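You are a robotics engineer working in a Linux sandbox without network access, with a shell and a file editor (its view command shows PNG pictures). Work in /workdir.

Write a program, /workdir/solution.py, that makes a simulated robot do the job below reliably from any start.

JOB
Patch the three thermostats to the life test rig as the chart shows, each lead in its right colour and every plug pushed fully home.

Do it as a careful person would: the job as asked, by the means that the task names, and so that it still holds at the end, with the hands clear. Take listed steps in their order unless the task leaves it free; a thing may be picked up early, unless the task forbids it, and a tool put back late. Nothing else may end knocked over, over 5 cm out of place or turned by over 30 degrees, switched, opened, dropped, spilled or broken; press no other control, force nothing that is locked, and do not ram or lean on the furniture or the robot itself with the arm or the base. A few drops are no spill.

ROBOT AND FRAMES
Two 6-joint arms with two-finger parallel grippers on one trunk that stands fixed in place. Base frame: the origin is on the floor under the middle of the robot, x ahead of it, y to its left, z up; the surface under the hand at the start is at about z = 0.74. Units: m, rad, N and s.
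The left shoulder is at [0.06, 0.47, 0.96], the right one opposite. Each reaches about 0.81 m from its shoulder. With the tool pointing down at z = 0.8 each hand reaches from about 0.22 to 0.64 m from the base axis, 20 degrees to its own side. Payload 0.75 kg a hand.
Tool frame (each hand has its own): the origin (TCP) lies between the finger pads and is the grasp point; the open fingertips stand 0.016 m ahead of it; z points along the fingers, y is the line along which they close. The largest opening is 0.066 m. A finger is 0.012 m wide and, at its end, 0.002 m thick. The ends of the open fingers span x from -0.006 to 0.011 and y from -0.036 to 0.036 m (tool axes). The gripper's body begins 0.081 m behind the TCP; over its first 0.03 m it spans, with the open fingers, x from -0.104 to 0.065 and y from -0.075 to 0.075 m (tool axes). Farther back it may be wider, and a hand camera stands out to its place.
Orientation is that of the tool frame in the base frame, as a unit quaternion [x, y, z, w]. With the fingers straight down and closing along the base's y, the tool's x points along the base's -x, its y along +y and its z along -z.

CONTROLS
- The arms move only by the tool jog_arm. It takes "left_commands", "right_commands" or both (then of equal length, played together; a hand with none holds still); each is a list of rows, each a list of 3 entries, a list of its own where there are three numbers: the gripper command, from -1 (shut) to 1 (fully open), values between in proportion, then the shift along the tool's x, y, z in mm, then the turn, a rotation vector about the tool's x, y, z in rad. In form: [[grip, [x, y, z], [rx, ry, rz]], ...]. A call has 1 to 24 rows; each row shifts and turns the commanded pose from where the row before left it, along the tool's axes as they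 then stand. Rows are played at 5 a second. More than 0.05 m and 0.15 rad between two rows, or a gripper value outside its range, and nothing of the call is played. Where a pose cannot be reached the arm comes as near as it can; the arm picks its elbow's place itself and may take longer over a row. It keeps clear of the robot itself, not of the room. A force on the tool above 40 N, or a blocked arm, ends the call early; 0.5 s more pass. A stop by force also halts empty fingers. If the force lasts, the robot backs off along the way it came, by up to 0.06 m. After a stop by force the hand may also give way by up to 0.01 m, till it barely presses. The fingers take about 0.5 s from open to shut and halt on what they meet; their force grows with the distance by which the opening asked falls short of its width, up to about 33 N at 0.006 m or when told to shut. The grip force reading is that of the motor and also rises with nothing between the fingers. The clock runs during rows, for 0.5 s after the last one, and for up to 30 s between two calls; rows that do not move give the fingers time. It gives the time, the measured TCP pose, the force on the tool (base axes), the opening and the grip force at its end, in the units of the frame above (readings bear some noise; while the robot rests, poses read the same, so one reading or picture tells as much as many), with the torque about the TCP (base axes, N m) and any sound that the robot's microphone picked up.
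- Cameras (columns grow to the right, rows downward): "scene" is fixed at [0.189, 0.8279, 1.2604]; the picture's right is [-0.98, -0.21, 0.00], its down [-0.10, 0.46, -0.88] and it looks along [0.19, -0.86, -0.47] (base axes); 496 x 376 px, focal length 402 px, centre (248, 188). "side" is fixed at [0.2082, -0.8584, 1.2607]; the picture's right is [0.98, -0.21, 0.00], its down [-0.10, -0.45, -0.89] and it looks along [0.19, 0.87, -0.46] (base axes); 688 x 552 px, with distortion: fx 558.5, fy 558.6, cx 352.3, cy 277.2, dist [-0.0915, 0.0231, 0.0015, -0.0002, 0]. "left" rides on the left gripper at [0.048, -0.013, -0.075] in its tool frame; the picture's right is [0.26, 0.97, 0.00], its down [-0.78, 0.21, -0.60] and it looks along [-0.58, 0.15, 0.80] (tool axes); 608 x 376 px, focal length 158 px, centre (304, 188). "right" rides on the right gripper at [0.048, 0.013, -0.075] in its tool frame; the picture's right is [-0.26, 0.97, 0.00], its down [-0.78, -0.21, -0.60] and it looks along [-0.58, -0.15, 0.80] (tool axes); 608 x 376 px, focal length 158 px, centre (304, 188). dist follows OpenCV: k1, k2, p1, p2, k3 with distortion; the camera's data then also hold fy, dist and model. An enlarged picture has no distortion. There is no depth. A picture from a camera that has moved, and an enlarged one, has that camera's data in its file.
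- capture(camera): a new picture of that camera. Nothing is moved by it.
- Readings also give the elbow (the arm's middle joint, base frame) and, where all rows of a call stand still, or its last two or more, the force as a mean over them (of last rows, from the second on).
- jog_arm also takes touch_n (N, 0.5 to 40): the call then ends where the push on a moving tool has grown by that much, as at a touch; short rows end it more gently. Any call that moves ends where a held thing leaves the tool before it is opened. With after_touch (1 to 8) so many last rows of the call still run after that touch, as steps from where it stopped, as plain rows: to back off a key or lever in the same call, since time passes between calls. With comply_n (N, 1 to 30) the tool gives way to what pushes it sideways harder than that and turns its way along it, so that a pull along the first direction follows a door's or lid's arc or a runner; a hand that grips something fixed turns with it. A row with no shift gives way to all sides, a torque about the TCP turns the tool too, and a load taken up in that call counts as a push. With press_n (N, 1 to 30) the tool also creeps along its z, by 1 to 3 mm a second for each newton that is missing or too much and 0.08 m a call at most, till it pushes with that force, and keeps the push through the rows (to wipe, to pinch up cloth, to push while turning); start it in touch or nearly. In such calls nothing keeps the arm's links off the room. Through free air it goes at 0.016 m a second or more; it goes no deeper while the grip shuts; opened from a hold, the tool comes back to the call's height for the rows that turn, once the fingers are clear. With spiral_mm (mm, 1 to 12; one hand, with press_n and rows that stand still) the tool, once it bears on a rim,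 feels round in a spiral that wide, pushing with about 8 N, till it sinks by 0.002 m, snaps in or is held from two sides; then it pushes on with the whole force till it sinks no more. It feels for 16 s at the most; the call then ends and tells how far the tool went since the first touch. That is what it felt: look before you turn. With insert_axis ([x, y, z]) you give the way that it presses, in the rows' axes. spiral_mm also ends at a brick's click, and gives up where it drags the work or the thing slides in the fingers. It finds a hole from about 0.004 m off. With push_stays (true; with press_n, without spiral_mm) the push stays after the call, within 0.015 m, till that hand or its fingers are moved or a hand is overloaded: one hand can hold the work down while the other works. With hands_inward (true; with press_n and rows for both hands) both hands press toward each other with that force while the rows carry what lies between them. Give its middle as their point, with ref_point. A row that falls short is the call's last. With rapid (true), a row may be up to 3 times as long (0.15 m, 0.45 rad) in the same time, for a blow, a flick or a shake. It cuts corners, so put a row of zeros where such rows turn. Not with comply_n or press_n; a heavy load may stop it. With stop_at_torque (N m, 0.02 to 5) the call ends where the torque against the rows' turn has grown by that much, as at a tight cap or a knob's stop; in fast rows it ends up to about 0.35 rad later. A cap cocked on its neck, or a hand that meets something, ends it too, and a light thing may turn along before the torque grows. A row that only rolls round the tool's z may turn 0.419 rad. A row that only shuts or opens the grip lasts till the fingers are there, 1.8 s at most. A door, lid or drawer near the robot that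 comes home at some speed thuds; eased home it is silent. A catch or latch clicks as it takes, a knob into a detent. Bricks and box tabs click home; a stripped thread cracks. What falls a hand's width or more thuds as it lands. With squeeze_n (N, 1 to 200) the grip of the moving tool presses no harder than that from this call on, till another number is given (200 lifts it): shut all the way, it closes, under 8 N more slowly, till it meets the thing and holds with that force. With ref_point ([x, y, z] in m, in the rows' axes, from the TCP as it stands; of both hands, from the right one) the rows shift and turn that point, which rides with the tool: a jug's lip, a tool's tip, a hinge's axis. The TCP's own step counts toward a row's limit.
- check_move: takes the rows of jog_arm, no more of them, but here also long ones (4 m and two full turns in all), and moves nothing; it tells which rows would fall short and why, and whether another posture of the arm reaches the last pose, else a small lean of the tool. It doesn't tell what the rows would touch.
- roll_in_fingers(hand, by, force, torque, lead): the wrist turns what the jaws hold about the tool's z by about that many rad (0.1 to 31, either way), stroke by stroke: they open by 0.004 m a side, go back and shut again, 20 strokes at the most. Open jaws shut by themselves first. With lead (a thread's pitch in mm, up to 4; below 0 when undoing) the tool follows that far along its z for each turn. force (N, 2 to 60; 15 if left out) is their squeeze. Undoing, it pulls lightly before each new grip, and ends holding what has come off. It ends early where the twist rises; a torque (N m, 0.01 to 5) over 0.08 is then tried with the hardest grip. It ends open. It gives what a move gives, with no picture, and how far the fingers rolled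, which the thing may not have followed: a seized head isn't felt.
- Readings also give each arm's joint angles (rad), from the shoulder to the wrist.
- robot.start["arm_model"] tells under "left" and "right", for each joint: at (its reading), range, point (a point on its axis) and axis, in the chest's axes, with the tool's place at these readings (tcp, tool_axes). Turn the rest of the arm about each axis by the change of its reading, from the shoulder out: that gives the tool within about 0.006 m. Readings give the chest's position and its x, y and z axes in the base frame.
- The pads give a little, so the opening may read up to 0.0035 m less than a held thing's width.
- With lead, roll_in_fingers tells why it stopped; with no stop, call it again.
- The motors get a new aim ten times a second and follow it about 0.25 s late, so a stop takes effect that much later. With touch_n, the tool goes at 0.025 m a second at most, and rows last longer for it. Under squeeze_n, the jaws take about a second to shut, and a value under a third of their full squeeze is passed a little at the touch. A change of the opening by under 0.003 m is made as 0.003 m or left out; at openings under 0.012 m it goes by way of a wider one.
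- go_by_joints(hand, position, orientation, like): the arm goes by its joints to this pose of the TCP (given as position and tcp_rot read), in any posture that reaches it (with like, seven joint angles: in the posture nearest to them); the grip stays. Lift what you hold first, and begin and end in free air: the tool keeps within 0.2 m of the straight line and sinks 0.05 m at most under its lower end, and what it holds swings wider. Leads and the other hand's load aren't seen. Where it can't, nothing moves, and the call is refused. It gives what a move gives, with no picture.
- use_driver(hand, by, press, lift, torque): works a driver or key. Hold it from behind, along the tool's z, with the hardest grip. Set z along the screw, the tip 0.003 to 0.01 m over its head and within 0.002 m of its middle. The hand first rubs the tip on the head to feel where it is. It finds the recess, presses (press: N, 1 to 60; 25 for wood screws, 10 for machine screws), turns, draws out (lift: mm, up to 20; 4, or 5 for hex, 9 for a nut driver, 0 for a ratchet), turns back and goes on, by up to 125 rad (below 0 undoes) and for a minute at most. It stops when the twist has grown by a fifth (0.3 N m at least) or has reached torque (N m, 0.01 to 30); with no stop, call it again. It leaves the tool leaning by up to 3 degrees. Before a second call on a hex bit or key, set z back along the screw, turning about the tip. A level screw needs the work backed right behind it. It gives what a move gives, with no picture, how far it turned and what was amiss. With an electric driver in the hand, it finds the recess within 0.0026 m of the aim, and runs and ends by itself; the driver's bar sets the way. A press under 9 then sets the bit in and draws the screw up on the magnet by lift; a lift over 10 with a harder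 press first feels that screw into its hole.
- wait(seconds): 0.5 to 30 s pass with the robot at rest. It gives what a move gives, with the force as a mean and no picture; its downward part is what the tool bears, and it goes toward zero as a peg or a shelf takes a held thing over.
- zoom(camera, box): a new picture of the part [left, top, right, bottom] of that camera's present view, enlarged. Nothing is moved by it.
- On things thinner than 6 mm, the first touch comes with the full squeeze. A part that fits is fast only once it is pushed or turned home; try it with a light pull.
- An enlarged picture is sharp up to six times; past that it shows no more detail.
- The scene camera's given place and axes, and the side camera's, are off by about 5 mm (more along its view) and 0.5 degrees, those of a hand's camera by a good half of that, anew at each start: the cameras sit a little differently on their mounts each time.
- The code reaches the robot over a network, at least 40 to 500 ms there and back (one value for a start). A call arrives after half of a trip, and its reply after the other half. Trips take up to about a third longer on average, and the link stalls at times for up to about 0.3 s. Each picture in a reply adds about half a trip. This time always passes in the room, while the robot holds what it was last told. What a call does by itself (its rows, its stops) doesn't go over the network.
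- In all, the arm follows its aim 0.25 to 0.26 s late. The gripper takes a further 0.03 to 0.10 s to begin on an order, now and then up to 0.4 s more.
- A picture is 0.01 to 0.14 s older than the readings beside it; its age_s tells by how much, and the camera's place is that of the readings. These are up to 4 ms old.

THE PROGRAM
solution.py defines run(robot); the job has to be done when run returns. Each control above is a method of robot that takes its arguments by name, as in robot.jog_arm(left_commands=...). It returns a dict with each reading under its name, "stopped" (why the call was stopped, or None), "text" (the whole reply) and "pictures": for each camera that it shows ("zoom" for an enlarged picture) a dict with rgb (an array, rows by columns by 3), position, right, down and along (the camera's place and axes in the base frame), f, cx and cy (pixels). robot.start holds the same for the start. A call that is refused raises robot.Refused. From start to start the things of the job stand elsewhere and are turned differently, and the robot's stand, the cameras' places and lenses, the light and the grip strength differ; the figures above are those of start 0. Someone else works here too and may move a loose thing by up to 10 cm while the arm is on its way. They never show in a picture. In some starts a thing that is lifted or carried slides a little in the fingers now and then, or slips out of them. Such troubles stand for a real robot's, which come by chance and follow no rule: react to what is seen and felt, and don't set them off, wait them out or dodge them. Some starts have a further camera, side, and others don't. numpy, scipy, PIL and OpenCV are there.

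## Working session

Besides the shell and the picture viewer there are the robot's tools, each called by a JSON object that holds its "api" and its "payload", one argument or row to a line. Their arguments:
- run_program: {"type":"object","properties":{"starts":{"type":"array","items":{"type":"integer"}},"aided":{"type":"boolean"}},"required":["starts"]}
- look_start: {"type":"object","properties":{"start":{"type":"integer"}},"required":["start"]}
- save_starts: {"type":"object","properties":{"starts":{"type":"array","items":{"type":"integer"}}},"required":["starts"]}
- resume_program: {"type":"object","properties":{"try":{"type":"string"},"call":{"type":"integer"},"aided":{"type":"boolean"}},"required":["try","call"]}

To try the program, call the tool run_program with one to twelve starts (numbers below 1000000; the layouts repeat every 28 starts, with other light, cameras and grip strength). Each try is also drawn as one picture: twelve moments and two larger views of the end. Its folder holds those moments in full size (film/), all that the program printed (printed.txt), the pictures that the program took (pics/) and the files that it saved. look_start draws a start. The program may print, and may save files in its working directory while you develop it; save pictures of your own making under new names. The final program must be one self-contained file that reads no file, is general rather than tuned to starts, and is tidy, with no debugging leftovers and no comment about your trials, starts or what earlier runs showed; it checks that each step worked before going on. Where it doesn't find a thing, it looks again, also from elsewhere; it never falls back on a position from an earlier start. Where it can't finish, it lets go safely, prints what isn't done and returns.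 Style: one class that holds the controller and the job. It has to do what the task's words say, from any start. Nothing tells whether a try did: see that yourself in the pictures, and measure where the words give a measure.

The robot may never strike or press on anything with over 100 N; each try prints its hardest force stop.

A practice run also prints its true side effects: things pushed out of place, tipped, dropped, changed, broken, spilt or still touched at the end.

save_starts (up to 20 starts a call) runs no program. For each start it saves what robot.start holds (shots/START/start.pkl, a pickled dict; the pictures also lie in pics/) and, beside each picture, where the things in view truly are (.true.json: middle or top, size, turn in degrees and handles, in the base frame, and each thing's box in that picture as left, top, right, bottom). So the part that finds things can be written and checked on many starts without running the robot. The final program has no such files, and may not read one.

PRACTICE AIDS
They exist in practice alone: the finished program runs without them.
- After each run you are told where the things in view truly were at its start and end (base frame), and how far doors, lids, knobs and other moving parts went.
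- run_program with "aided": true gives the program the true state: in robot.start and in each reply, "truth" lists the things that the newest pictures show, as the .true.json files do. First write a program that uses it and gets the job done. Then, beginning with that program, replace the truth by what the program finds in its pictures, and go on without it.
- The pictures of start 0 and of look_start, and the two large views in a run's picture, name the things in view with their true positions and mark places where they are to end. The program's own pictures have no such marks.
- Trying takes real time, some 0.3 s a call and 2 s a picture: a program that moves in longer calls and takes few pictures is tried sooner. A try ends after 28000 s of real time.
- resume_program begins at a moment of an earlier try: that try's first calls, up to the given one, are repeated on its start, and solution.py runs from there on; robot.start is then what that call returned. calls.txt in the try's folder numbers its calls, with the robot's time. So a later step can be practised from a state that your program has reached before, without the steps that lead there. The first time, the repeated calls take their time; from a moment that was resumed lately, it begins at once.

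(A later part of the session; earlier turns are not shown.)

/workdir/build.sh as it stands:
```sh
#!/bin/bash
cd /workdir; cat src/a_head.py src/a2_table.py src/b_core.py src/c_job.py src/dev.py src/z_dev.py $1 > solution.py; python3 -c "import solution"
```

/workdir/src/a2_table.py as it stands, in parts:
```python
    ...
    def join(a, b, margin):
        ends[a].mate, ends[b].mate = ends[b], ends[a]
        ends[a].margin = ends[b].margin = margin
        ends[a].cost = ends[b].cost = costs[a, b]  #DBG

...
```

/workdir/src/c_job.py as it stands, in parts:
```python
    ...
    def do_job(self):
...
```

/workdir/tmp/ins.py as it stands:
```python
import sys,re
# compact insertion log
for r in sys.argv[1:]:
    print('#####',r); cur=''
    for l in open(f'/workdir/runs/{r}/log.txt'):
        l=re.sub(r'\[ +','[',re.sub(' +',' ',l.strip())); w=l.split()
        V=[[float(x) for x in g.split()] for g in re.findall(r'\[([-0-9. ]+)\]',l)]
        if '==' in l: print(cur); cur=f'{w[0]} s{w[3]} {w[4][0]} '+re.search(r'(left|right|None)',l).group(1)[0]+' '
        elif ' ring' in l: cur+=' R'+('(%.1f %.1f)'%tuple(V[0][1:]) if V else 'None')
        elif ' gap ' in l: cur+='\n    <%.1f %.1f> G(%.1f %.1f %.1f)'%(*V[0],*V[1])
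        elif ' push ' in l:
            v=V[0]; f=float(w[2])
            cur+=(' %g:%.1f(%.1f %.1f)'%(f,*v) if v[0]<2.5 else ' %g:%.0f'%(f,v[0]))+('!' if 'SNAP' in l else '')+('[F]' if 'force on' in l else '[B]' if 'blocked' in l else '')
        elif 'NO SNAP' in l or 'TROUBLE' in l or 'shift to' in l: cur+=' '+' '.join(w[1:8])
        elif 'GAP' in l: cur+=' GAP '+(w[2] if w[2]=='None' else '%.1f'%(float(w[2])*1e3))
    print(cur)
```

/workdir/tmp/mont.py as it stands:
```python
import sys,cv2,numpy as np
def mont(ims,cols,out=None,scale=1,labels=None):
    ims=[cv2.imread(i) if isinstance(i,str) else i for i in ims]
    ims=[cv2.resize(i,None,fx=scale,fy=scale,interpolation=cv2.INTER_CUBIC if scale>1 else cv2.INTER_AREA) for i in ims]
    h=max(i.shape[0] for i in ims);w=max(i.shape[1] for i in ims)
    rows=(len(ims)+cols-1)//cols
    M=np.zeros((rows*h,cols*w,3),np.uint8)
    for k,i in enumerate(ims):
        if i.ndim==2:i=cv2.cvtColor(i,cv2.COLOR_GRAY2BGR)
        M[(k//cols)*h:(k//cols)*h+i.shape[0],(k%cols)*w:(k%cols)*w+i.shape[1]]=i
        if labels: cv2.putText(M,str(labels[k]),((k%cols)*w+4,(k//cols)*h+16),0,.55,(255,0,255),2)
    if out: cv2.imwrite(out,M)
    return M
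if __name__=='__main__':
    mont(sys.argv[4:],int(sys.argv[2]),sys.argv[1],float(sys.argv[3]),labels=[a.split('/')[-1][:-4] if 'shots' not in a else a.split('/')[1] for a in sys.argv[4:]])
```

View /workdir/tmp/a.png

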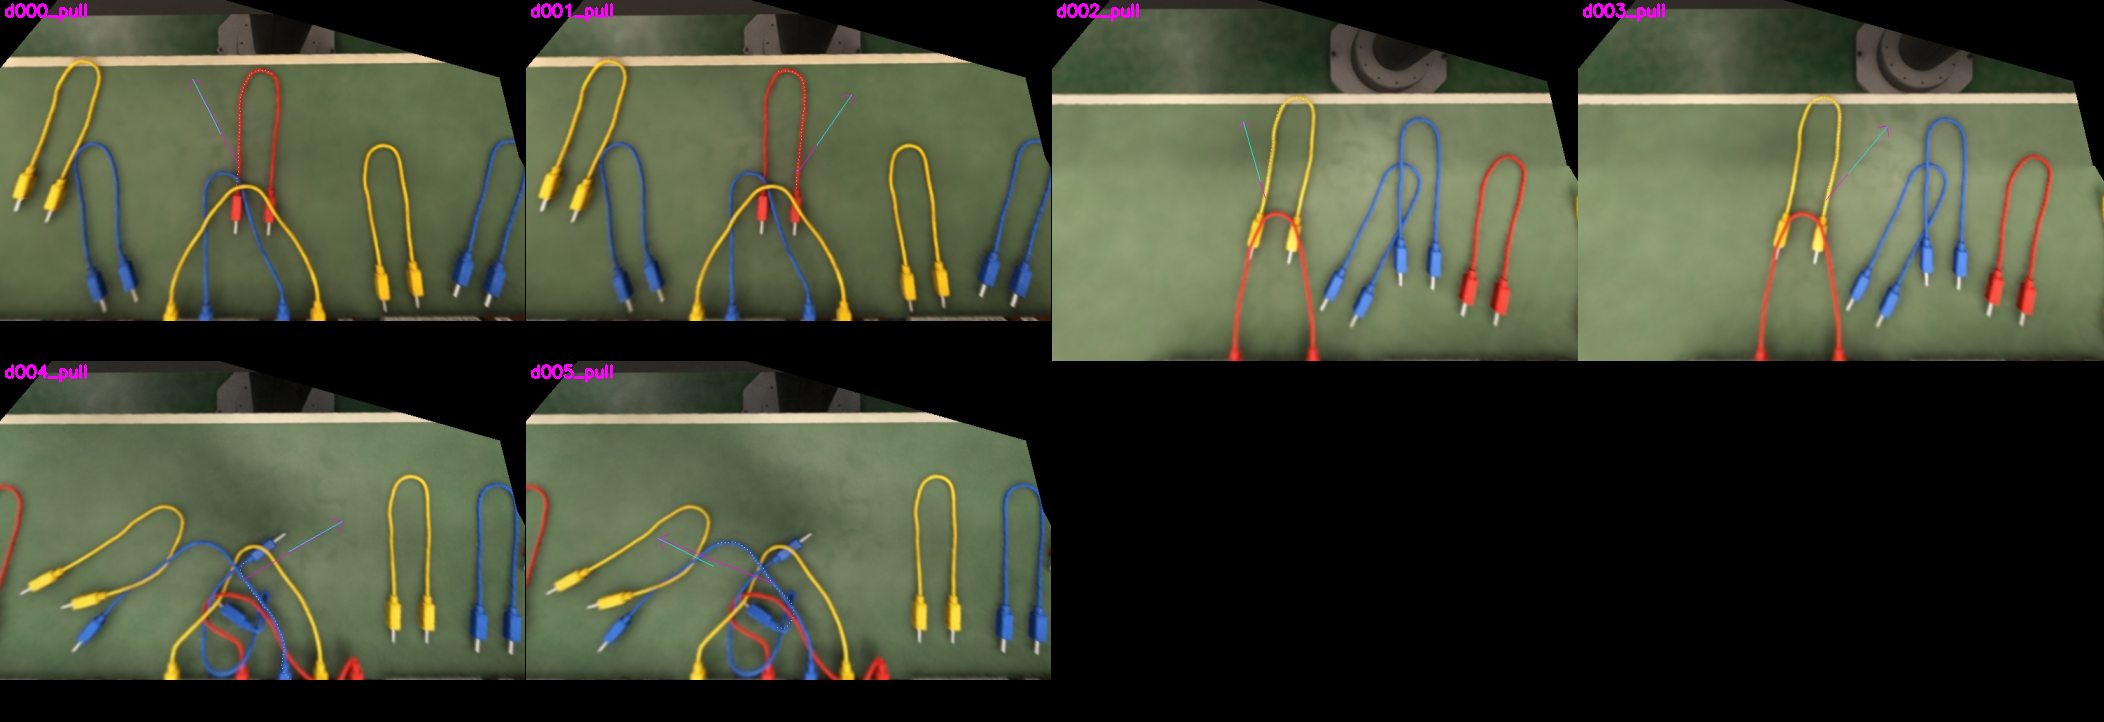

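{"api": "run_program", "payload": {
  "starts": [2,13,21,8,26,5]
}}

```text
start 2: the program crashed; ended at 61 s after 53 calls; force stops 0; side effects: none; picture: runs/019_start2/film.png
truly, at the start (base frame, m): red test lead middle [0.344, 0.317, 0.743]; red test plug middle [0.443, 0.333, 0.746], turned -91.0 degrees; red test plug middle [0.442, 0.295, 0.746], turned -91.0 degrees; blue test lead middle [0.379, 0.228, 0.743]; blue test plug middle [0.479, 0.216, 0.746], turned -108.0 degrees; blue test plug middle [0.467, 0.18, 0.746], turned -108.0 degrees; yellow test lead middle [0.382, 0.096, 0.743]; yellow test plug middle [0.478, 0.126, 0.746], turned -84.0 degrees; yellow test plug middle [0.482, 0.089, 0.746], turned -84.0 degrees; red test lead middle [0.293, -0.054, 0.743]; red test plug middle [0.393, -0.041, 0.746], turned -94.0 degrees; red test plug middle [0.39, -0.079, 0.746], turned -94.0 degrees; blue test lead middle [0.359, -0.1, 0.743]; blue test plug middle [0.462, -0.102, 0.746], turned -114.0 degrees; blue test plug middle [0.447, -0.136, 0.746], turned -114.0 degrees; yellow test lead middle [0.306, 0.056, 0.743]
truly, at the end (base frame, m): red test lead middle [0.344, 0.317, 0.743]; red test plug middle [0.443, 0.333, 0.746], turned -91.0 degrees; red test plug middle [0.442, 0.295, 0.746], turned -91.0 degrees; blue test lead middle [0.379, 0.228, 0.743]; blue test plug middle [0.479, 0.216, 0.746], turned -108.0 degrees; blue test plug middle [0.467, 0.18, 0.746], turned -108.0 degrees; yellow test lead middle [0.382, 0.096, 0.743]; yellow test plug middle [0.478, 0.126, 0.746], turned -84.0 degrees; yellow test plug middle [0.482, 0.089, 0.746], turned -84.0 degrees; red test lead middle [0.293, -0.054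, 0.743]; red test plug middle [0.393, -0.041, 0.746], turned -94.0 degrees; red test plug middle [0.39, -0.079, 0.746], turned -94.0 degrees; blue test lead middle [0.359, -0.1, 0.743]; blue test plug middle [0.462, -0.102, 0.746], turned -114.0 degrees; blue test plug middle [0.447, -0.136, 0.746], turned -114.0 degrees; yellow test lead middle [0.306, 0.056, 0.743]
seated 0 home 0 pulls 0 no snap 0 miss 0 troubles 0 shifts 0 real 62 s
Traceback (most recent call last):
  File "solution.py", line 1499, in run
    try: P.do_job()
         ~~~~~~~~^^
  File "solution.py", line 1412, in do_job
    self.patch_station(station)
    ~~~~~~~~~~~~~~~~~~^^^^^^^^^
  File "solution.py", line 1387, in patch_station
    self.step(self.scan(arm, 0.30, y, troubles > 1), station, troubles)
    ~~~~~~~~~^^^^^^^^^^^^^^^^^^^^^^^^^^^^^^^^^^^^^^^^^^^^^^^^^^^^^^^^^^
  File "solution.py", line 1369, in step
    self.insert(self.pick(plug, grip), socket, strangers)
                ~~~~~~~~~^^^^^^^^^^^^
  File "solution.py", line 1005, in pick
    self.say("touch %.1f" % (too_high * 1e3), (self.pose(arm)[0] - above(0)[0]) * 1e3, "TIGHT" * tight, grip.back)  #DBG
                                                                                       ~~~~~~~~^~~~~~~
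TypeError: can't multiply sequence by non-int of type 'numpy.bool'

start 13: the program crashed; ended at 86 s after 53 calls; force stops 0; side effects: none; picture: runs/019_start13/film.png
truly, at the start (base frame, m): red test lead middle [0.284, 0.312, 0.743]; red test plug middle [0.382, 0.293, 0.746], turned -112.0 degrees; red test plug middle [0.368, 0.258, 0.746], turned -112.0 degrees; blue test lead middle [0.362, 0.219, 0.743]; blue test plug middle [0.461, 0.233, 0.746], turned -93.0 degrees; blue test plug middle [0.459, 0.195, 0.746], turned -93.0 degrees; yellow test lead middle [0.35, 0.119, 0.743]; yellow test plug middle [0.448, 0.136, 0.746], turned -91.0 degrees; yellow test plug middle [0.448, 0.098, 0.746], turned -91.0 degrees; red test lead middle [0.284, -0.032, 0.743]; red test plug middle [0.384, -0.024, 0.746], turned -96.0 degrees; red test plug middle [0.379, -0.061, 0.746], turned -96.0 degrees; blue test lead middle [0.338, -0.081, 0.744]; blue test plug middle [0.436, -0.103, 0.746], turned -114.0 degrees; blue test plug middle [0.421, -0.138, 0.746], turned -114.0 degrees; yellow test lead middle [0.381, 0.014, 0.743]
truly, at the end (base frame, m): red test lead middle [0.284, 0.312, 0.743]; red test plug middle [0.382, 0.293, 0.746], turned -112.0 degrees; red test plug middle [0.368, 0.258, 0.746], turned -112.0 degrees; blue test lead middle [0.362, 0.219, 0.743]; blue test plug middle [0.461, 0.233, 0.746], turned -93.0 degrees; blue test plug middle [0.459, 0.195, 0.746], turned -93.0 degrees; yellow test lead middle [0.35, 0.119, 0.743]; yellow test plug middle [0.448, 0.136, 0.746], turned -91.0 degrees; yellow test plug middle [0.448, 0.098, 0.746], turned -91.0 degrees; red test lead middle [0.284, -0.032, 0.743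]; red test plug middle [0.384, -0.024, 0.746], turned -96.0 degrees; red test plug middle [0.379, -0.061, 0.746], turned -96.0 degrees; blue test lead middle [0.338, -0.081, 0.744]; blue test plug middle [0.436, -0.103, 0.746], turned -114.0 degrees; blue test plug middle [0.421, -0.138, 0.746], turned -114.0 degrees; yellow test lead middle [0.381, 0.014, 0.743]
seated 0 home 0 pulls 0 no snap 0 miss 0 troubles 0 shifts 1 real 81 s
Traceback (most recent call last):
  File "solution.py", line 1499, in run
    try: P.do_job()
         ~~~~~~~~^^
  File "solution.py", line 1412, in do_job
    self.patch_station(station)
    ~~~~~~~~~~~~~~~~~~^^^^^^^^^
  File "solution.py", line 1387, in patch_station
    self.step(self.scan(arm, 0.30, y, troubles > 1), station, troubles)
    ~~~~~~~~~^^^^^^^^^^^^^^^^^^^^^^^^^^^^^^^^^^^^^^^^^^^^^^^^^^^^^^^^^^
  File "solution.py", line 1365, in step
    self.shift(scene, taken, None if blockers else socket)
    ~~~~~~~~~~^^^^^^^^^^^^^^^^^^^^^^^^^^^^^^^^^^^^^^^^^^^^
  File "solution.py", line 1064, in shift
    arm = self.pick(plug, grip)
  File "solution.py", line 1005, in pick
    self.say("touch %.1f" % (too_high * 1e3), (self.pose(arm)[0] - above(0)[0]) * 1e3, "TIGHT" * tight, grip.back)  #DBG
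                                                                                       ~~~~~~~~^~~~~~~
TypeError: can't multiply sequence by non-int of type 'numpy.bool'

start 21: the program crashed; ended at 61 s after 53 calls; force stops 0; side effects: none; picture: runs/019_start21/film.png
truly, at the start (base frame, m): red test lead middle [0.406, 0.254, 0.743]; red test plug middle [0.506, 0.255, 0.746], turned -100.0 degrees; red test plug middle [0.499, 0.217, 0.746], turned -100.0 degrees; blue test lead middle [0.386, 0.164, 0.743]; blue test plug middle [0.485, 0.181, 0.746], turned -91.0 degrees; blue test plug middle [0.484, 0.143, 0.746], turned -91.0 degrees; yellow test lead middle [0.321, 0.055, 0.743]; yellow test plug middle [0.418, 0.082, 0.746], turned -86.0 degrees; yellow test plug middle [0.421, 0.044, 0.746], turned -86.0 degrees; red test lead middle [0.397, -0.078, 0.743]; red test plug middle [0.499, -0.08, 0.746], turned -101.0 degrees; red test plug middle [0.488, -0.116, 0.746], turned -103.0 degrees; blue test lead middle [0.356, -0.169, 0.744]; blue test plug middle [0.457, -0.154, 0.746], turned -94.0 degrees; blue test plug middle [0.453, -0.192, 0.746], turned -90.0 degrees; yellow test lead middle [0.44, -0.007, 0.743]
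truly, at the end (base frame, m): red test lead middle [0.406, 0.254, 0.743]; red test plug middle [0.506, 0.255, 0.746], turned -100.0 degrees; red test plug middle [0.499, 0.217, 0.746], turned -100.0 degrees; blue test lead middle [0.386, 0.164, 0.743]; blue test plug middle [0.485, 0.181, 0.746], turned -91.0 degrees; blue test plug middle [0.484, 0.143, 0.746], turned -91.0 degrees; yellow test lead middle [0.321, 0.055, 0.743]; yellow test plug middle [0.418, 0.082, 0.746], turned -86.0 degrees; yellow test plug middle [0.421, 0.044, 0.746], turned -86.0 degrees; red test lead middle [0.397, -0.078, 0.743]; red test plug middle [0.499, -0.08, 0.746], turned -101.0 degrees; red test plug middle [0.488, -0.116, 0.746], turned -103.0 degrees; blue test lead middle [0.356, -0.169, 0.744]; blue test plug middle [0.457, -0.154, 0.746], turned -94.0 degrees; blue test plug middle [0.453, -0.192, 0.746], turned -90.0 degrees; yellow test lead middle [0.44, -0.007, 0.743]
seated 0 home 0 pulls 0 no snap 0 miss 0 troubles 0 shifts 0 real 66 s
Traceback (most recent call last):
  File "solution.py", line 1499, in run
    try: P.do_job()
         ~~~~~~~~^^
  File "solution.py", line 1412, in do_job
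    self.patch_station(station)
    ~~~~~~~~~~~~~~~~~~^^^^^^^^^
  File "solution.py", line 1387, in patch_station
    self.step(self.scan(arm, 0.30, y, troubles > 1), station, troubles)
    ~~~~~~~~~^^^^^^^^^^^^^^^^^^^^^^^^^^^^^^^^^^^^^^^^^^^^^^^^^^^^^^^^^^
  File "solution.py", line 1369, in step
    self.insert(self.pick(plug, grip), socket, strangers)
                ~~~~~~~~~^^^^^^^^^^^^
  File "solution.py", line 1005, in pick
    self.say("touch %.1f" % (too_high * 1e3), (self.pose(arm)[0] - above(0)[0]) * 1e3, "TIGHT" * tight, grip.back)  #DBG
                                                                                       ~~~~~~~~^~~~~~~
TypeError: can't multiply sequence by non-int of type 'numpy.bool'

start 8: the program crashed; ended at 67 s after 54 calls; force stops 0; side effects: none; picture: runs/019_start8/film.png
truly, at the start (base frame, m): red test lead middle [0.351, 0.362, 0.743]; red test plug middle [0.443, 0.403, 0.746], turned -77.0 degrees; red test plug middle [0.452, 0.366, 0.746], turned -77.0 degrees; blue test lead middle [0.371, 0.253, 0.743]; blue test plug middle [0.455, 0.31, 0.746], turned -67.0 degrees; blue test plug middle [0.469, 0.275, 0.746], turned -66.0 degrees; yellow test lead middle [0.326, 0.2, 0.744]; yellow test plug middle [0.422, 0.231, 0.746], turned -81.0 degrees; yellow test plug middle [0.425, 0.193, 0.746], turned -84.0 degrees; red test lead middle [0.361, 0.029, 0.743]; red test plug middle [0.458, 0.067, 0.746], turned -73.0 degrees; red test plug middle [0.456, 0.029, 0.746], turned -74.0 degrees; blue test lead middle [0.364, -0.027, 0.743]; blue test plug middle [0.462, -0.012, 0.746], turned -91.0 degrees; blue test plug middle [0.463, -0.05, 0.746], turned -93.0 degrees; yellow test lead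 middle [0.469, 0.219, 0.744]
truly, at the end (base frame, m): red test lead middle [0.351, 0.362, 0.743]; red test plug middle [0.443, 0.403, 0.746], turned -77.0 degrees; red test plug middle [0.452, 0.366, 0.746], turned -77.0 degrees; blue test lead middle [0.371, 0.253, 0.743]; blue test plug middle [0.455, 0.31, 0.746], turned -67.0 degrees; blue test plug middle [0.469, 0.275, 0.746], turned -66.0 degrees; yellow test lead middle [0.326, 0.2, 0.744]; yellow test plug middle [0.422, 0.231, 0.746], turned -81.0 degrees; yellow test plug middle [0.425, 0.193, 0.746], turned -84.0 degrees; red test lead middle [0.361, 0.029, 0.743]; red test plug middle [0.458, 0.067, 0.746], turned -73.0 degrees; red test plug middle [0.456, 0.029, 0.746], turned -74.0 degrees; blue test lead middle [0.364, -0.027, 0.743]; blue test plug middle [0.462, -0.012, 0.746], turned -91.0 degrees; blue test plug middle [0.463, -0.05, 0.746], turned -93.0 degrees; yellow test lead middle [0.469, 0.219, 0.744]
seated 0 home 0 pulls 0 no snap 0 miss 0 troubles 0 shifts 0 real 71 s
Traceback (most recent call last):
  File "solution.py", line 1499, in run
    try: P.do_job()
         ~~~~~~~~^^
  File "solution.py", line 1412, in do_job
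    self.patch_station(station)
    ~~~~~~~~~~~~~~~~~~^^^^^^^^^
  File "solution.py", line 1387, in patch_station
    self.step(self.scan(arm, 0.30, y, troubles > 1), station, troubles)
    ~~~~~~~~~^^^^^^^^^^^^^^^^^^^^^^^^^^^^^^^^^^^^^^^^^^^^^^^^^^^^^^^^^^
  File "solution.py", line 1369, in step
    self.insert(self.pick(plug, grip), socket, strangers)
                ~~~~~~~~~^^^^^^^^^^^^
  File "solution.py", line 1005, in pick
    self.say("touch %.1f" % (too_high * 1e3), (self.pose(arm)[0] - above(0)[0]) * 1e3, "TIGHT" * tight, grip.back)  #DBG
                                                                                       ~~~~~~~~^~~~~~~
TypeError: can't multiply sequence by non-int of type 'numpy.bool'

start 26: the program crashed; ended at 70 s after 54 calls; force stops 0; side effects: none; picture: runs/019_start26/film.png
truly, at the start (base frame, m): red test lead middle [0.343, 0.266, 0.743]; red test plug middle [0.441, 0.288, 0.746], turned -88.0 degrees; red test plug middle [0.442, 0.25, 0.746], turned -88.0 degrees; blue test lead middle [0.439, 0.174, 0.746]; blue test plug middle [0.516, 0.23, 0.746], turned -54.0 degrees; blue test plug middle [0.538, 0.199, 0.746], turned -54.0 degrees; yellow test lead middle [0.354, 0.158, 0.743]; yellow test plug middle [0.453, 0.145, 0.746], turned -109.0 degrees; yellow test plug middle [0.441, 0.109, 0.746], turned -109.0 degrees; red test lead middle [0.374, -0.04, 0.744]; red test plug middle [0.473, -0.039, 0.746], turned -99.0 degrees; red test plug middle [0.469, -0.076, 0.746], turned -101.0 degrees; blue test lead middle [0.4, -0.153, 0.743]; blue test plug middle [0.494, -0.116, 0.746], turned -79.0 degrees; blue test plug middle [0.501, -0.154, 0.746], turned -79.0 degrees; yellow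 test lead middle [0.348, 0.008, 0.744]
truly, at the end (base frame, m): red test lead middle [0.343, 0.266, 0.743]; red test plug middle [0.441, 0.288, 0.746], turned -88.0 degrees; red test plug middle [0.442, 0.25, 0.746], turned -88.0 degrees; blue test lead middle [0.439, 0.174, 0.746]; blue test plug middle [0.516, 0.23, 0.746], turned -54.0 degrees; blue test plug middle [0.538, 0.199, 0.746], turned -54.0 degrees; yellow test lead middle [0.354, 0.158, 0.743]; yellow test plug middle [0.453, 0.145, 0.746], turned -109.0 degrees; yellow test plug middle [0.441, 0.109, 0.746], turned -109.0 degrees; red test lead middle [0.374, -0.04, 0.744]; red test plug middle [0.473, -0.039, 0.746], turned -99.0 degrees; red test plug middle [0.469, -0.076, 0.746], turned -101.0 degrees; blue test lead middle [0.4, -0.153, 0.743]; blue test plug middle [0.494, -0.116, 0.746], turned -79.0 degrees; blue test plug middle [0.501, -0.154, 0.746], turned -79.0 degrees; yellow test lead middle [0.348, 0.008, 0.744]
seated 0 home 0 pulls 0 no snap 0 miss 0 troubles 0 shifts 1 real 70 s
Traceback (most recent call last):
  File "solution.py", line 1499, in run
    try: P.do_job()
         ~~~~~~~~^^
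  File "solution.py", line 1412, in do_job
    self.patch_station(station)
    ~~~~~~~~~~~~~~~~~~^^^^^^^^^
  File "solution.py", line 1387, in patch_station
    self.step(self.scan(arm, 0.30, y, troubles > 1), station, troubles)
    ~~~~~~~~~^^^^^^^^^^^^^^^^^^^^^^^^^^^^^^^^^^^^^^^^^^^^^^^^^^^^^^^^^^
  File "solution.py", line 1365, in step
    self.shift(scene, taken, None if blockers else socket)
    ~~~~~~~~~~^^^^^^^^^^^^^^^^^^^^^^^^^^^^^^^^^^^^^^^^^^^^
  File "solution.py", line 1064, in shift
    arm = self.pick(plug, grip)
  File "solution.py", line 1005, in pick
    self.say("touch %.1f" % (too_high * 1e3), (self.pose(arm)[0] - above(0)[0]) * 1e3, "TIGHT" * tight, grip.back)  #DBG
                                                                                       ~~~~~~~~^~~~~~~
TypeError: can't multiply sequence by non-int of type 'numpy.bool'

start 5: the program crashed; ended at 62 s after 52 calls; force stops 0; side effects: none; picture: runs/019_start5/film.png
truly, at the start (base frame, m): red test lead middle [0.33, 0.315, 0.743]; red test plug middle [0.43, 0.308, 0.746], turned -105.0 degrees; red test plug middle [0.42, 0.271, 0.746], turned -105.0 degrees; blue test lead middle [0.394, 0.207, 0.743]; blue test plug middle [0.495, 0.208, 0.746], turned -101.0 degrees; blue test plug middle [0.488, 0.17, 0.746], turned -101.0 degrees; yellow test lead middle [0.39, 0.091, 0.743]; yellow test plug middle [0.485, 0.121, 0.746], turned -82.0 degrees; yellow test plug middle [0.491, 0.083, 0.746], turned -83.0 degrees; red test lead middle [0.43, -0.065, 0.743]; red test plug middle [0.528, -0.045, 0.746], turned -89.0 degrees; red test plug middle [0.529, -0.083, 0.746], turned -89.0 degrees; blue test lead middle [0.363, -0.179, 0.743]; blue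 test plug middle [0.446, -0.122, 0.746], turned -66.0 degrees; blue test plug middle [0.461, -0.157, 0.746], turned -66.0 degrees; yellow test lead middle [0.389, 0.034, 0.743]
truly, at the end (base frame, m): red test lead middle [0.33, 0.315, 0.743]; red test plug middle [0.43, 0.308, 0.746], turned -105.0 degrees; red test plug middle [0.42, 0.271, 0.746], turned -105.0 degrees; blue test lead middle [0.394, 0.207, 0.743]; blue test plug middle [0.495, 0.208, 0.746], turned -101.0 degrees; blue test plug middle [0.488, 0.17, 0.746], turned -101.0 degrees; yellow test lead middle [0.39, 0.091, 0.743]; yellow test plug middle [0.485, 0.121, 0.746], turned -82.0 degrees; yellow test plug middle [0.491, 0.083, 0.746], turned -83.0 degrees; red test lead middle [0.43, -0.065, 0.743]; red test plug middle [0.528, -0.045, 0.746], turned -89.0 degrees; red test plug middle [0.529, -0.083, 0.746], turned -89.0 degrees; blue test lead middle [0.363, -0.179, 0.743]; blue test plug middle [0.446, -0.122, 0.746], turned -66.0 degrees; blue test plug middle [0.461, -0.157, 0.746], turned -66.0 degrees; yellow test lead middle [0.389, 0.034, 0.743]
seated 0 home 0 pulls 0 no snap 0 miss 0 troubles 0 shifts 0 real 64 s
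Traceback (most recent call last):
  File "solution.py", line 1499, in run
    try: P.do_job()
         ~~~~~~~~^^
  File "solution.py", line 1412, in do_job
    self.patch_station(station)
    ~~~~~~~~~~~~~~~~~~^^^^^^^^^
  File "solution.py", line 1387, in patch_station
    self.step(self.scan(arm, 0.30, y, troubles > 1), station, troubles)
    ~~~~~~~~~^^^^^^^^^^^^^^^^^^^^^^^^^^^^^^^^^^^^^^^^^^^^^^^^^^^^^^^^^^
  File "solution.py", line 1369, in step
    self.insert(self.pick(plug, grip), socket, strangers)
                ~~~~~~~~~^^^^^^^^^^^^
  File "solution.py", line 1005, in pick
    self.say("touch %.1f" % (too_high * 1e3), (self.pose(arm)[0] - above(0)[0]) * 1e3, "TIGHT" * tight, grip.back)  #DBG
                                                                                       ~~~~~~~~^~~~~~~
TypeError: can't multiply sequence by non-int of type 'numpy.bool'
```

```bash
cd /workdir; sed -i 's/"TIGHT" \* tight/"TIGHT" * int(tight)/' src/c_job.py; python3 - <<'EOF'
p='src/z_dev.py'; s=open(p).read()
s=s.replace('''    try: P.do_job()
''','''    try: P.do_job()
    except Exception as e:
        import traceback; open('crash.txt', 'w').write(traceback.format_exc()); print('CRASH', repr(e)[:200], traceback.extract_tb(e.__traceback__)[-1].name)
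''')
open(p,'w').write(s)
EOF
./build.sh; python3 -m pyflakes solution.py 2>&1 | head
```

```text
python3.13: No module named pyflakes
```

{"api": "run_program", "payload": {
  "starts": [2,21]
}}

```text
start 2: the program ran to its end; ended at 1119 s after 943 calls; force stops 3, the hardest at 40 N; side effects: none; picture: runs/020_start2/film.png
truly, at the start (base frame, m): red test lead middle [0.344, 0.317, 0.743]; red test plug middle [0.443, 0.333, 0.746], turned -91.0 degrees; red test plug middle [0.442, 0.295, 0.746], turned -91.0 degrees; blue test lead middle [0.379, 0.228, 0.743]; blue test plug middle [0.479, 0.216, 0.746], turned -108.0 degrees; blue test plug middle [0.467, 0.18, 0.746], turned -108.0 degrees; yellow test lead middle [0.382, 0.096, 0.743]; yellow test plug middle [0.478, 0.126, 0.746], turned -84.0 degrees; yellow test plug middle [0.482, 0.089, 0.746], turned -84.0 degrees; red test lead middle [0.293, -0.054, 0.743]; red test plug middle [0.393, -0.041, 0.746], turned -94.0 degrees; red test plug middle [0.39, -0.079, 0.746], turned -94.0 degrees; blue test lead middle [0.359, -0.1, 0.743]; blue test plug middle [0.462, -0.102, 0.746], turned -114.0 degrees; blue test plug middle [0.447, -0.136, 0.746], turned -114.0 degrees; yellow test lead middle [0.306, 0.056, 0.743]
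truly, at the end (base frame, m): red test lead middle [0.41, 0.235, 0.762]; red test plug middle [0.504, 0.294, 0.776], turned -90.0 degrees; red test plug middle [0.504, 0.178, 0.776], turned -90.0 degrees; blue test lead middle [0.41, 0.2, 0.76]; blue test plug middle [0.504, 0.258, 0.776], turned -90.0 degrees; blue test plug middle [0.504, 0.142, 0.776], turned -90.0 degrees; yellow test lead middle [0.411, 0.165, 0.76]; yellow test plug middle [0.504, 0.222, 0.776], turned -90.0 degrees; yellow test plug middle [0.504, 0.106, 0.776], turned -90.0 degrees; red test lead middle [0.411, -0.015, 0.76]; red test plug middle [0.504, 0.044, 0.776], turned -90.0 degrees; red test plug middle [0.504, -0.072, 0.776], turned -90.0 degrees; blue test lead middle [0.41, -0.08, 0.761]; blue test plug middle [0.504, -0.028, 0.776], turned -90.0 degrees; blue test plug middle [0.504, -0.108, 0.776], turned -90.0 degrees; yellow test lead middle [0.413, -0.068, 0.767]
seated 18 home 18 pulls 6 no snap 1 miss 1 troubles 6 shifts 1 real 1349 s

start 21: the program ran to its end; ended at 1290 s after 1101 calls; force stops 12, the hardest at 45 N; side effects: none; picture: runs/020_start21/film.png
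truly, at the start (base frame, m): red test lead middle [0.406, 0.254, 0.743]; red test plug middle [0.506, 0.255, 0.746], turned -100.0 degrees; red test plug middle [0.499, 0.217, 0.746], turned -100.0 degrees; blue test lead middle [0.386, 0.164, 0.743]; blue test plug middle [0.485, 0.181, 0.746], turned -91.0 degrees; blue test plug middle [0.484, 0.143, 0.746], turned -91.0 degrees; yellow test lead middle [0.321, 0.055, 0.743]; yellow test plug middle [0.418, 0.082, 0.746], turned -86.0 degrees; yellow test plug middle [0.421, 0.044, 0.746], turned -86.0 degrees; red test lead middle [0.397, -0.078, 0.743]; red test plug middle [0.499, -0.08, 0.746], turned -101.0 degrees; red test plug middle [0.488, -0.116, 0.746], turned -103.0 degrees; blue test lead middle [0.356, -0.169, 0.744]; blue test plug middle [0.457, -0.154, 0.746], turned -94.0 degrees; blue test plug middle [0.453, -0.192, 0.746], turned -90.0 degrees; yellow test lead middle [0.44, -0.007, 0.743]
truly, at the end (base frame, m): red test lead middle [0.46, 0.185, 0.761]; red test plug middle [0.554, 0.244, 0.776], turned -90.0 degrees; red test plug middle [0.554, 0.128, 0.776], turned -90.0 degrees; blue test lead middle [0.461, 0.151, 0.76]; blue test plug middle [0.554, 0.208, 0.776], turned -90.0 degrees; blue test plug middle [0.554, 0.092, 0.776], turned -90.0 degrees; yellow test lead middle [0.46, 0.114, 0.762]; yellow test plug middle [0.554, 0.172, 0.776], turned -90.0 degrees; yellow test plug middle [0.554, 0.056, 0.776], turned -90.0 degrees; red test lead middle [0.461, -0.064, 0.759]; red test plug middle [0.554, -0.006, 0.776], turned -90.0 degrees; red test plug middle [0.554, -0.122, 0.776], turned -90.0 degrees; blue test lead middle [0.458, -0.118, 0.759]; blue test plug middle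 [0.554, -0.078, 0.776], turned -90.0 degrees; blue test plug middle [0.554, -0.158, 0.776], turned -90.0 degrees; yellow test lead middle [0.464, -0.119, 0.763]
seated 18 home 18 pulls 5 no snap 4 miss 6 troubles 6 shifts 2 real 1506 s
```

```bash
cd /workdir; cat > tmp/ev.py <<'EOF'
import sys,re,glob
# events only
for r in sys.argv[1:]:
  for f in sorted(glob.glob(f'/workdir/runs/{r}*/log.txt')):
    out=[]; last=''
    for l in open(f):
        l=re.sub(r'\[ +','[',re.sub(' +',' ',l.strip())); w=l.split()
        if '==' in l: out.append(f'| {w[0]}:s{w[3]}{w[4][0]}')
        elif 'TROUBLE' in l: out.append(f'T{w[0]}('+' '.join(w[2:])[:44]+')')
        elif 'COVERED' in l: out.append('COV')
        elif 'PULL' in l: out.append('PULL')
        elif 'shift to' in l: out.append('shift')
        elif 'TIGHT' in l: out.append('tight')
        elif 'MISS' in l: out.append('m')
        elif 'NO SNAP' in l: out.append('NOSNAP')
        elif ' far ' in l: out.append('far%.0f'%float(w[2]))
        elif 'GAP' in l and (w[2]=='None' or abs(float(w[2]))>.0015): out.append(f'gap@{w[0]}='+(w[2] if w[2]=='None' else '%.1f'%(float(w[2])*1e3)))
    s=' '.join(out); s=re.sub(r'\| \d+:s\d+[rby] (?=\|)','',s)
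    print('##',f.split('/')[-2],s)
EOF
python3 tmp/ev.py 020; ls runs/020_start2/film; python3 - <<'EOF'
import cv2
im=cv2.imread('/workdir/runs/020_start21/film.png'); print(im.shape)
EOF
```

```text
## 020_start2 far12 far10 | 82:s4b shift | 144:s2y COV PULL T156(the fingers did not close on the cable alone) | 162:s2y COV PULL T174(the fingers did not close on the cable alone) | 180:s2y PULL T190(the fingers did not close on the cable alone) | 196:s2y tight | 509:s17y tight | 550:s14y T556(the plug is not where it was) | 562:s14y tight NOSNAP gap@597=3.2 | 727:s7y m | 768:s6r far13 COV PULL T782(the fingers did not close on the cable alone) | 788:s6r far12 COV PULL T803(the fingers did not close on the cable alone) | 809:s6r PULL | 867:s9r tight far10 far12
## 020_start21 | 84:s0r m | 128:s4b COV PULL | 147:s1b m m m | 205:s4b COV PULL | 277:s2y m | 317:s5y shift | 456:s17y COV PULL | 476:s16b NOSNAP gap@508=3.2 | 527:s12b NOSNAP far67 gap@561=None far64 gap@563=None far68 T565(the plug has come out of its socket) far43 far43 far41 | 571:s12b far70 far69 far64 T579(stopped in row 3 (right hand): the force on ) | 585:s12b PULL T596(the fingers did not close on the cable alone) | 602:s12b T638(no lead of the right colour is to be seen) | 644:s17y NOSNAP gap@676=4.9 gap@691=4.5 | 713:s14y COV PULL | 733:s14y shift | 758:s14y m | 880:s8b far12 T890(a finger stands on something beside the plug) | 934:s10b T971(no lead of the right colour is to be seen) | 977:s11y NOSNAP gap@1008=4.2 | 1029:s7y far11
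00_0s.png
01_38s.png
02_85s.png
03_125s.png
04_176s.png
05_275s.png
06_380s.png
07_581s.png
08_679s.png
09_795s.png
10_983s.png
11_1119s.png
(1000, 1280, 3)
```

View /workdir/runs/020_start21/film.png

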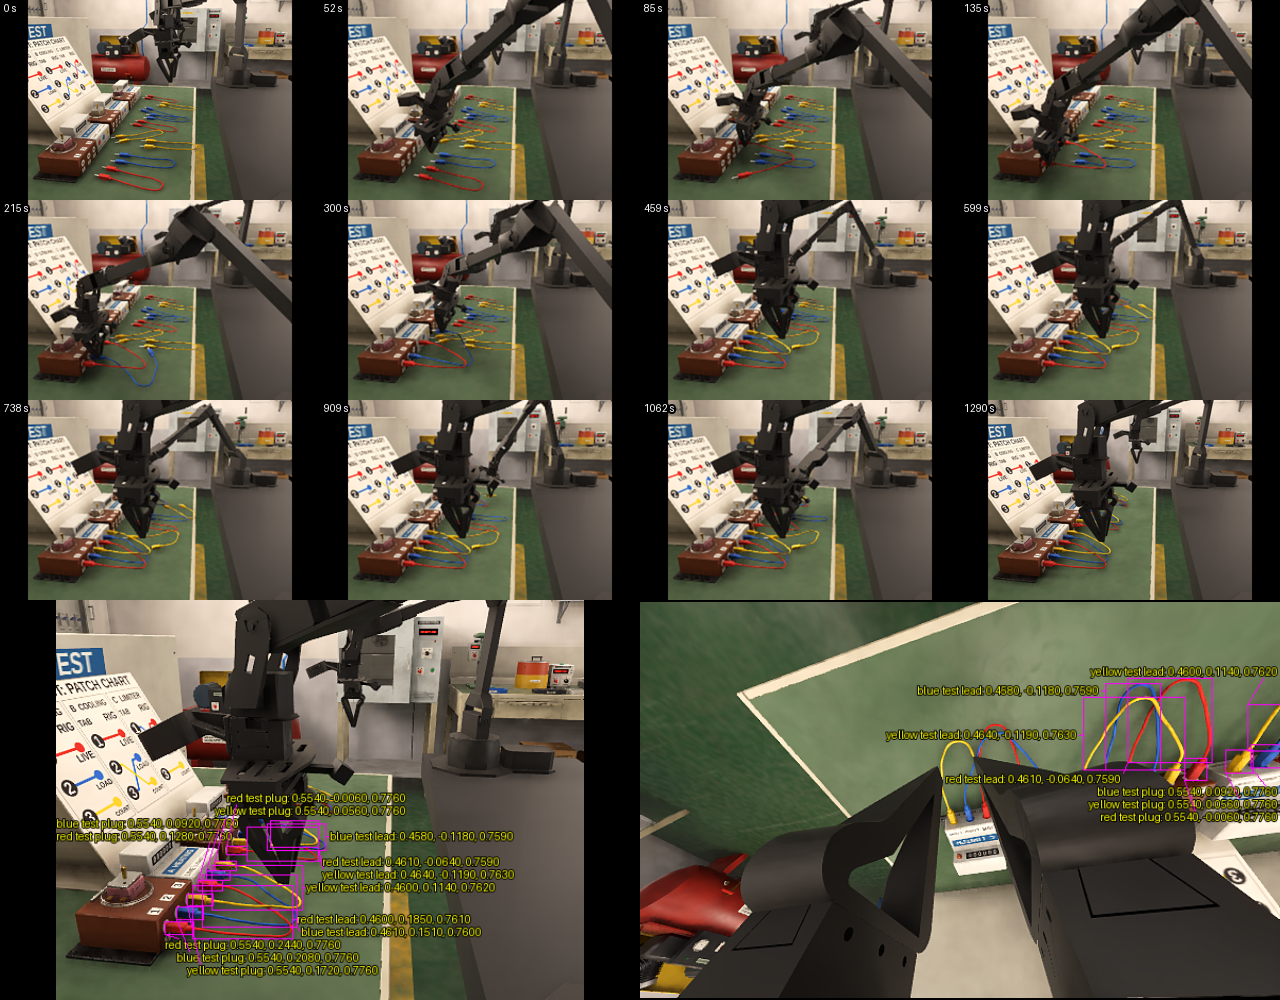

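```bash
cd /workdir; grep -h "cable opening\|cable at" runs/020_*/log.txt | tr '\n' ';'; echo; grep -h " far " runs/020_start2/log.txt | cut -c1-230 | sed 's/  */ /g'; sed -n '/^540/,/^565/p' runs/020_start21/log.txt | cut -c1-250 | sed 's/  */ /g'; python3 tmp/ins.py 020_start21 020_start2 | grep "NO SNAP"
```

```text
148 cable at -2.499999999999992 1.0;154 cable opening 0.0015;166 cable at 1.0408340855860843e-14 1.0;172 cable opening 0.0015;182 cable at 1.0408340855860843e-14 1.0;188 cable opening 0.0015;774 cable at 1.0000000000000113 0.975;780 cable opening 0.0015;794 cable at -0.49999999999999 0.975;801 cable opening 0.0015;811 cable at 1.0408340855860843e-14 0.95;817 cable opening 0.0019;132 cable at 0.5000000000000109 0.975;138 cable opening 0.0018;222 cable at 9.50000000000002 1.0;228 cable opening 0.0019;460 cable at 1.0408340855860843e-14 1.0;467 cable opening 0.0016;587 cable at -0.9999999999999905 0.9;594 cable opening 0.0014;717 cable at -0.9999999999999905 0.975;724 cable opening 0.0025;
 13 far 11.785724154571641 [ -55.13 -1.82 -21.30 -254.82 532.19 515.53] [-1.20 21.50 0.94 3.37 4.50 -1.92] [-6.83 9.55 -6.73 0.86 6.51 2.09] [ 0.85 0.61 1.52 -0.32 0.96 1.55] t: 13.8 left_position: [0.4228, 0.136
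 31 far 10.466942074600025 [ -54.92 0.79 -22.00 -262.60 536.60 523.67] [ 2.49 22.47 -1.66 -9.90 2.23 13.75] [ -3.03 10.94 -9.18 -12.31 4.26 17.40] [ 0.84 0.61 1.53 -0.30 0.96 1.53] t: 32.6 left_position: [0.3566,
770 far 13.365553614712534 [ -0.00 54.00 65.16 -10.24 -115.30 31.73] [ 0.56 -20.55 -0.88 3.21 -6.33 6.49] [ 0.56 -5.58 4.20 1.60 -7.76 10.16] [ 1.08 0.98 0.86 -0.22 1.19 1.11] t: 900.4 left_position: [0.3777
790 far 11.628336731424476 [ -0.00 55.54 62.85 -10.65 -114.52 31.78] [ 2.36 -6.96 -20.55 4.11 8.04 -1.70] [ 2.36 6.81 -15.51 2.61 6.63 1.94] [ 1.07 0.95 0.91 -0.22 1.16 1.12] t: 931.0 left_position: [
903 far 9.660091307972673 [ 163.14 400.48 -189.70 -164.73 -410.84 266.15] [ 1.47 -23.66 3.75 1.36 -4.93 2.77] [ 5.11 -7.44 -1.44 -0.41 -6.29 6.55] [ 0.44 0.31 1.84 -0.11 0.79 0.53] t: 1077.4 left_position: [0.4655
921 far 11.87631374770575 [ 546.08 833.95 -932.72 -89.59 -177.11 593.68] [ -2.76 -14.30 -8.95 5.87 1.64 -2.29] [ 2.78 0.26 -15.42 4.33 -0.98 1.77] [ 0.83 0.74 1.10 -0.09 1.05 0.90] t: 1098.0 left_position: [
    <-0.2 0.8> G(-4.3 1.3 -0.5) 0:2.1(0.5 -0.7) 3.5:6 3.5:9 3.5:11 10:11 14:12 18:12 22:13 26:13 30:14[F] NO SNAP GAP 3.2 10:14 14:15 18:15! 18:16 GAP 0.8
    <-0.6 0.8> G(-3.4 1.1 0.1) 0:1.4(0.4 0.8) 3.5:5 3.5:9 3.5:11 10:12 14:12 18:13 22:13 26:14 30:14 NO SNAP GAP None GAP None TROUBLE the plug has come out of
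    <-0.1 0.8> G(-3.6 -0.1 0.1) 0:3 3.5:6 3.5:6 7:10 10:11 14:11 18:12 22:12 26:12 30:12[F] NO SNAP GAP 4.9 10:11 14:11 18:12 22:12 26:12 30:12[F] GAP 4.5 10:12 14:12 18:13 22:13 26:15 30:17![F] 30:18 GAP 0.1
    <-0.7 0.8> G(-4.1 1.0 0.9) 0:0.5(0.7 -0.0) 3.5:5 3.5:11 10:12 14:12 18:13 22:13 26:13 30:14[F] NO SNAP GAP 4.2 10:13 14:13 18:13 22:15 22:17! 22:17 GAP -0.1
    <-0.6 0.8> G(-4.3 0.1 -0.7) 0:0.4(0.6 -0.4) 3.5:0.7(1.0 -0.8) 7:5 7:11 10:12 14:12 18:12 22:12 26:16 26:20 26:31 NO SNAP GAP 3.2 10:16! 10:16 GAP 0.1
```

```bash
cd /workdir; awk '$1>=545 && $1<=566' runs/020_start21/log.txt | cut -c1-210 | sed 's/  */ /g'; awk '$1>=666 && $1<=707' runs/020_start21/log.txt | cut -c1-140 | sed 's/  */ /g'; awk '$1>=218 && $1<=230' runs/020_start21/log.txt | cut -c1-140;  python3 tmp/mont.py tmp/a.png 4 0.75 runs/020_start21/d{222_cable,561_seat,563_seat,565_seat,676_seat,691_seat}.jpg runs/020_start2/d{148,774}_cable.jpg
```

```text
546 held [-17.48 0.13 16.47] [-0.18 -0.77 -0.00] 0.83
546 ring [-0.00 0.19 0.23] 0.71 white
547 gap [-0.57 0.80] [-3.37 1.15 0.13] [ 4.02 12.99 5.39 1.66 1.20 6.36]
548 push 0.0 [1.44 0.41 0.79] [-10.90 -4.70 2.60] [0.19, -0.04, -0.13] [0.01 0.06 0.16] 
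549 push 3.5 [ 5.21 0.25 -0.38] [-13.90 -5.60 1.50] [0.02, -0.08, -0.03] [-0.08 0.18 0.04] 
550 push 3.5 [ 9.21 -0.27 0.32] [-14.10 -4.40 1.70] [0.02, -0.06, -0.05] [-0.06 0.18 0.06] 
551 push 3.5 [10.65 0.12 0.19] [-16.60 -6.00 3.20] [0.08, -0.15, -0.05] [-0.04 0.41 -0.04] 
552 push 10.0 [11.60 -0.41 0.62] [-18.30 -3.00 -3.00] [-0.15, 0.62, 0.13] [0.00 0.00 0.00] 
553 push 14.0 [12.33 -0.32 0.70] [-26.00 -2.80 -5.80] [-0.06, 0.52, 0.04] [0.00 0.00 0.00] 
554 push 18.0 [12.96 -0.55 0.86] [-24.40 -1.10 -4.40] [-0.13, 0.82, 0.01] [0.00 0.00 0.00] 
555 push 22.0 [13.09 -0.56 0.93] [-34.20 -4.10 -4.80] [0.02, 0.56, -0.07] [0.00 0.00 0.00] 
556 push 26.0 [13.82 -0.77 1.10] [-37.10 -4.30 -3.00] [-0.14, 0.86, -0.09] [0.00 0.00 0.00] 
557 push 30.0 [14.34 -0.83 1.06] [-38.20 -2.20 -3.90] [-0.26, 1.08, -0.27] [0.00 0.00 0.00] 
558 NO SNAP
560 far 67.17178998850484 [ 5.61 -122.75 -8.96 12.45 131.54 -14.08] [ -97.24 -45.88 0.07 -74.28 -101.17 9.13] [-93.22 -58.87 -5.32 -72.62 -99.97 2.77] [ 0.68 0.60 1.55 -0.06 1.01 0.57] 
561 seat None
561 GAP None
562 far 64.12702965627395 [-169.69 -3.39 -65.20 -118.27 -182.61 18.88] [-92.04 -17.52 -15.26 -70.86 -96.78 9.23] [-96.06 -30.51 -20.65 -72.52 -97.98 15.59] [ 0.60 0.62 1.50 -0.11 0.92 0.59] t: 660
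563 seat None
563 GAP None
564 far 68.42629650634944 [-148.63 -56.30 55.41 -58.44 -135.26 -49.53] [-98.58 -30.41 -27.12 -54.36 -92.09 -1.45] [-102.60 -43.40 -21.73 -56.02 -93.29 -7.81] [ 0.55 0.59 1.59 -0.12 0.88 0.54] 
565 seat None
565 TROUBLE the plug has come out of its socket
566 far 43.472692902812646 [ 41.02 -554.96 419.13 -218.48 -124.07 205.66] [ -90.04 -60.93 89.13 -97.66 -156.40 42.17] [ -86.02 -73.93 94.51 -99.32 -157.60 48.54] [ 0.72 -0.13 1.98 -0.23 1.07 
666 push 7.0 [10.47 -0.05 0.54] [-15.80 -1.30 1.70] [0.04, 0.23, 0.05] [-0.29 0.13 0.33] 
667 push 10.0 [10.95 0.02 0.62] [-21.20 -1.80 -1.80] [0.0, 0.56, 0.02] [0.00 0.00 0.00] 
668 push 14.0 [11.25 -0.09 0.66] [-22.00 -1.10 -3.10] [0.0, 0.71, 0.1] [0.00 0.00 0.00] 
669 push 18.0 [11.76 -0.03 0.92] [-26.30 -1.20 0.80] [-0.01, 0.95, 0.05] [0.00 0.00 0.00] 
670 push 22.0 [11.86 -0.20 0.97] [-30.90 -1.70 -0.60] [-0.04, 0.97, 0.05] [0.00 0.00 0.00] 
671 push 26.0 [12.04 -0.13 0.95] [-37.80 -1.80 -1.60] [-0.03, 0.79, 0.08] [0.00 0.00 0.00] 
672 push 30.0 [11.91 -0.07 0.78] [ 1.00 -0.70 2.30] [-0.06, -0.03, 0.04] [0.00 0.00 0.00] stopped in row 2 (right hand): the force on t
673 NO SNAP
676 seat [ 555.91 -443.06 777.51] [-1.66 1.53 0.64] 0.86
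676 GAP 0.004912567934901177
682 push 10.0 [11.29 -0.39 0.03] [-16.60 -0.60 -2.10] [-0.05, 0.32, 0.06] [0.00 0.00 0.00] 
683 push 14.0 [11.39 -0.46 0.13] [-26.40 0.00 -2.60] [-0.07, 0.19, 0.0] [0.00 0.00 0.00] 
684 push 18.0 [11.68 -0.54 0.28] [-25.40 -1.80 -3.30] [-0.03, 0.63, 0.06] [0.00 0.00 0.00] 
685 push 22.0 [11.76 -0.72 0.26] [-28.40 -0.80 -2.90] [-0.07, 0.63, 0.0] [0.00 0.00 0.00] 
686 push 26.0 [11.86 -0.74 0.17] [-34.70 -1.40 -3.70] [-0.05, 0.63, -0.04] [0.00 0.00 0.00] 
687 push 30.0 [11.97 -0.97 -0.33] [2.70 1.10 1.20] [-0.07, -0.01, 0.02] [0.00 0.00 0.00] stopped in row 2 (right hand): the force on the 
691 seat [ 556.27 -442.96 777.40] [-1.06 0.79 0.22] 0.85
691 GAP 0.004546295080265429
697 push 10.0 [11.86 -0.10 -0.17] [-22.00 -0.40 -2.70] [-0.01, 0.12, 0.01] [0.00 0.00 0.00] 
698 push 14.0 [12.18 0.01 -0.25] [-22.70 -0.10 -2.50] [-0.11, 0.66, -0.02] [0.00 0.00 0.00] 
699 push 18.0 [13.02 0.27 -0.01] [-25.30 0.00 -0.50] [-0.15, 0.87, -0.05] [0.00 0.00 0.00] 
700 push 22.0 [13.21 0.20 -0.11] [-30.50 -1.80 -0.40] [-0.04, 0.77, 0.08] [0.00 0.00 0.00] 
701 push 26.0 [14.68 -0.06 0.26] [-39.70 -1.30 -1.60] [-0.06, 0.79, 0.09] [0.00 0.00 0.00] 
702 push 30.0 [17.15 0.07 0.14] [2.30 0.50 2.70] [-0.04, -0.1, 0.05] [0.00 0.00 0.00] SNAP stopped in row 2 (right hand): the force on t
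703 push 30.0 [18.00 -0.26 0.36] [-32.90 -0.20 0.90] [-0.12, 1.21, 0.07] [0.00 0.00 0.00] 
707 seat [ 560.68 -442.91 777.07] [-0.96 0.73 -0.60] 0.79
707 GAP 0.000140867159473944
220 PULL [379.80 154.14 746.00] [300.40 214.92 746.00] 0.10
222 cable at 9.50000000000002 1.0
228 cable opening 0.0019
```

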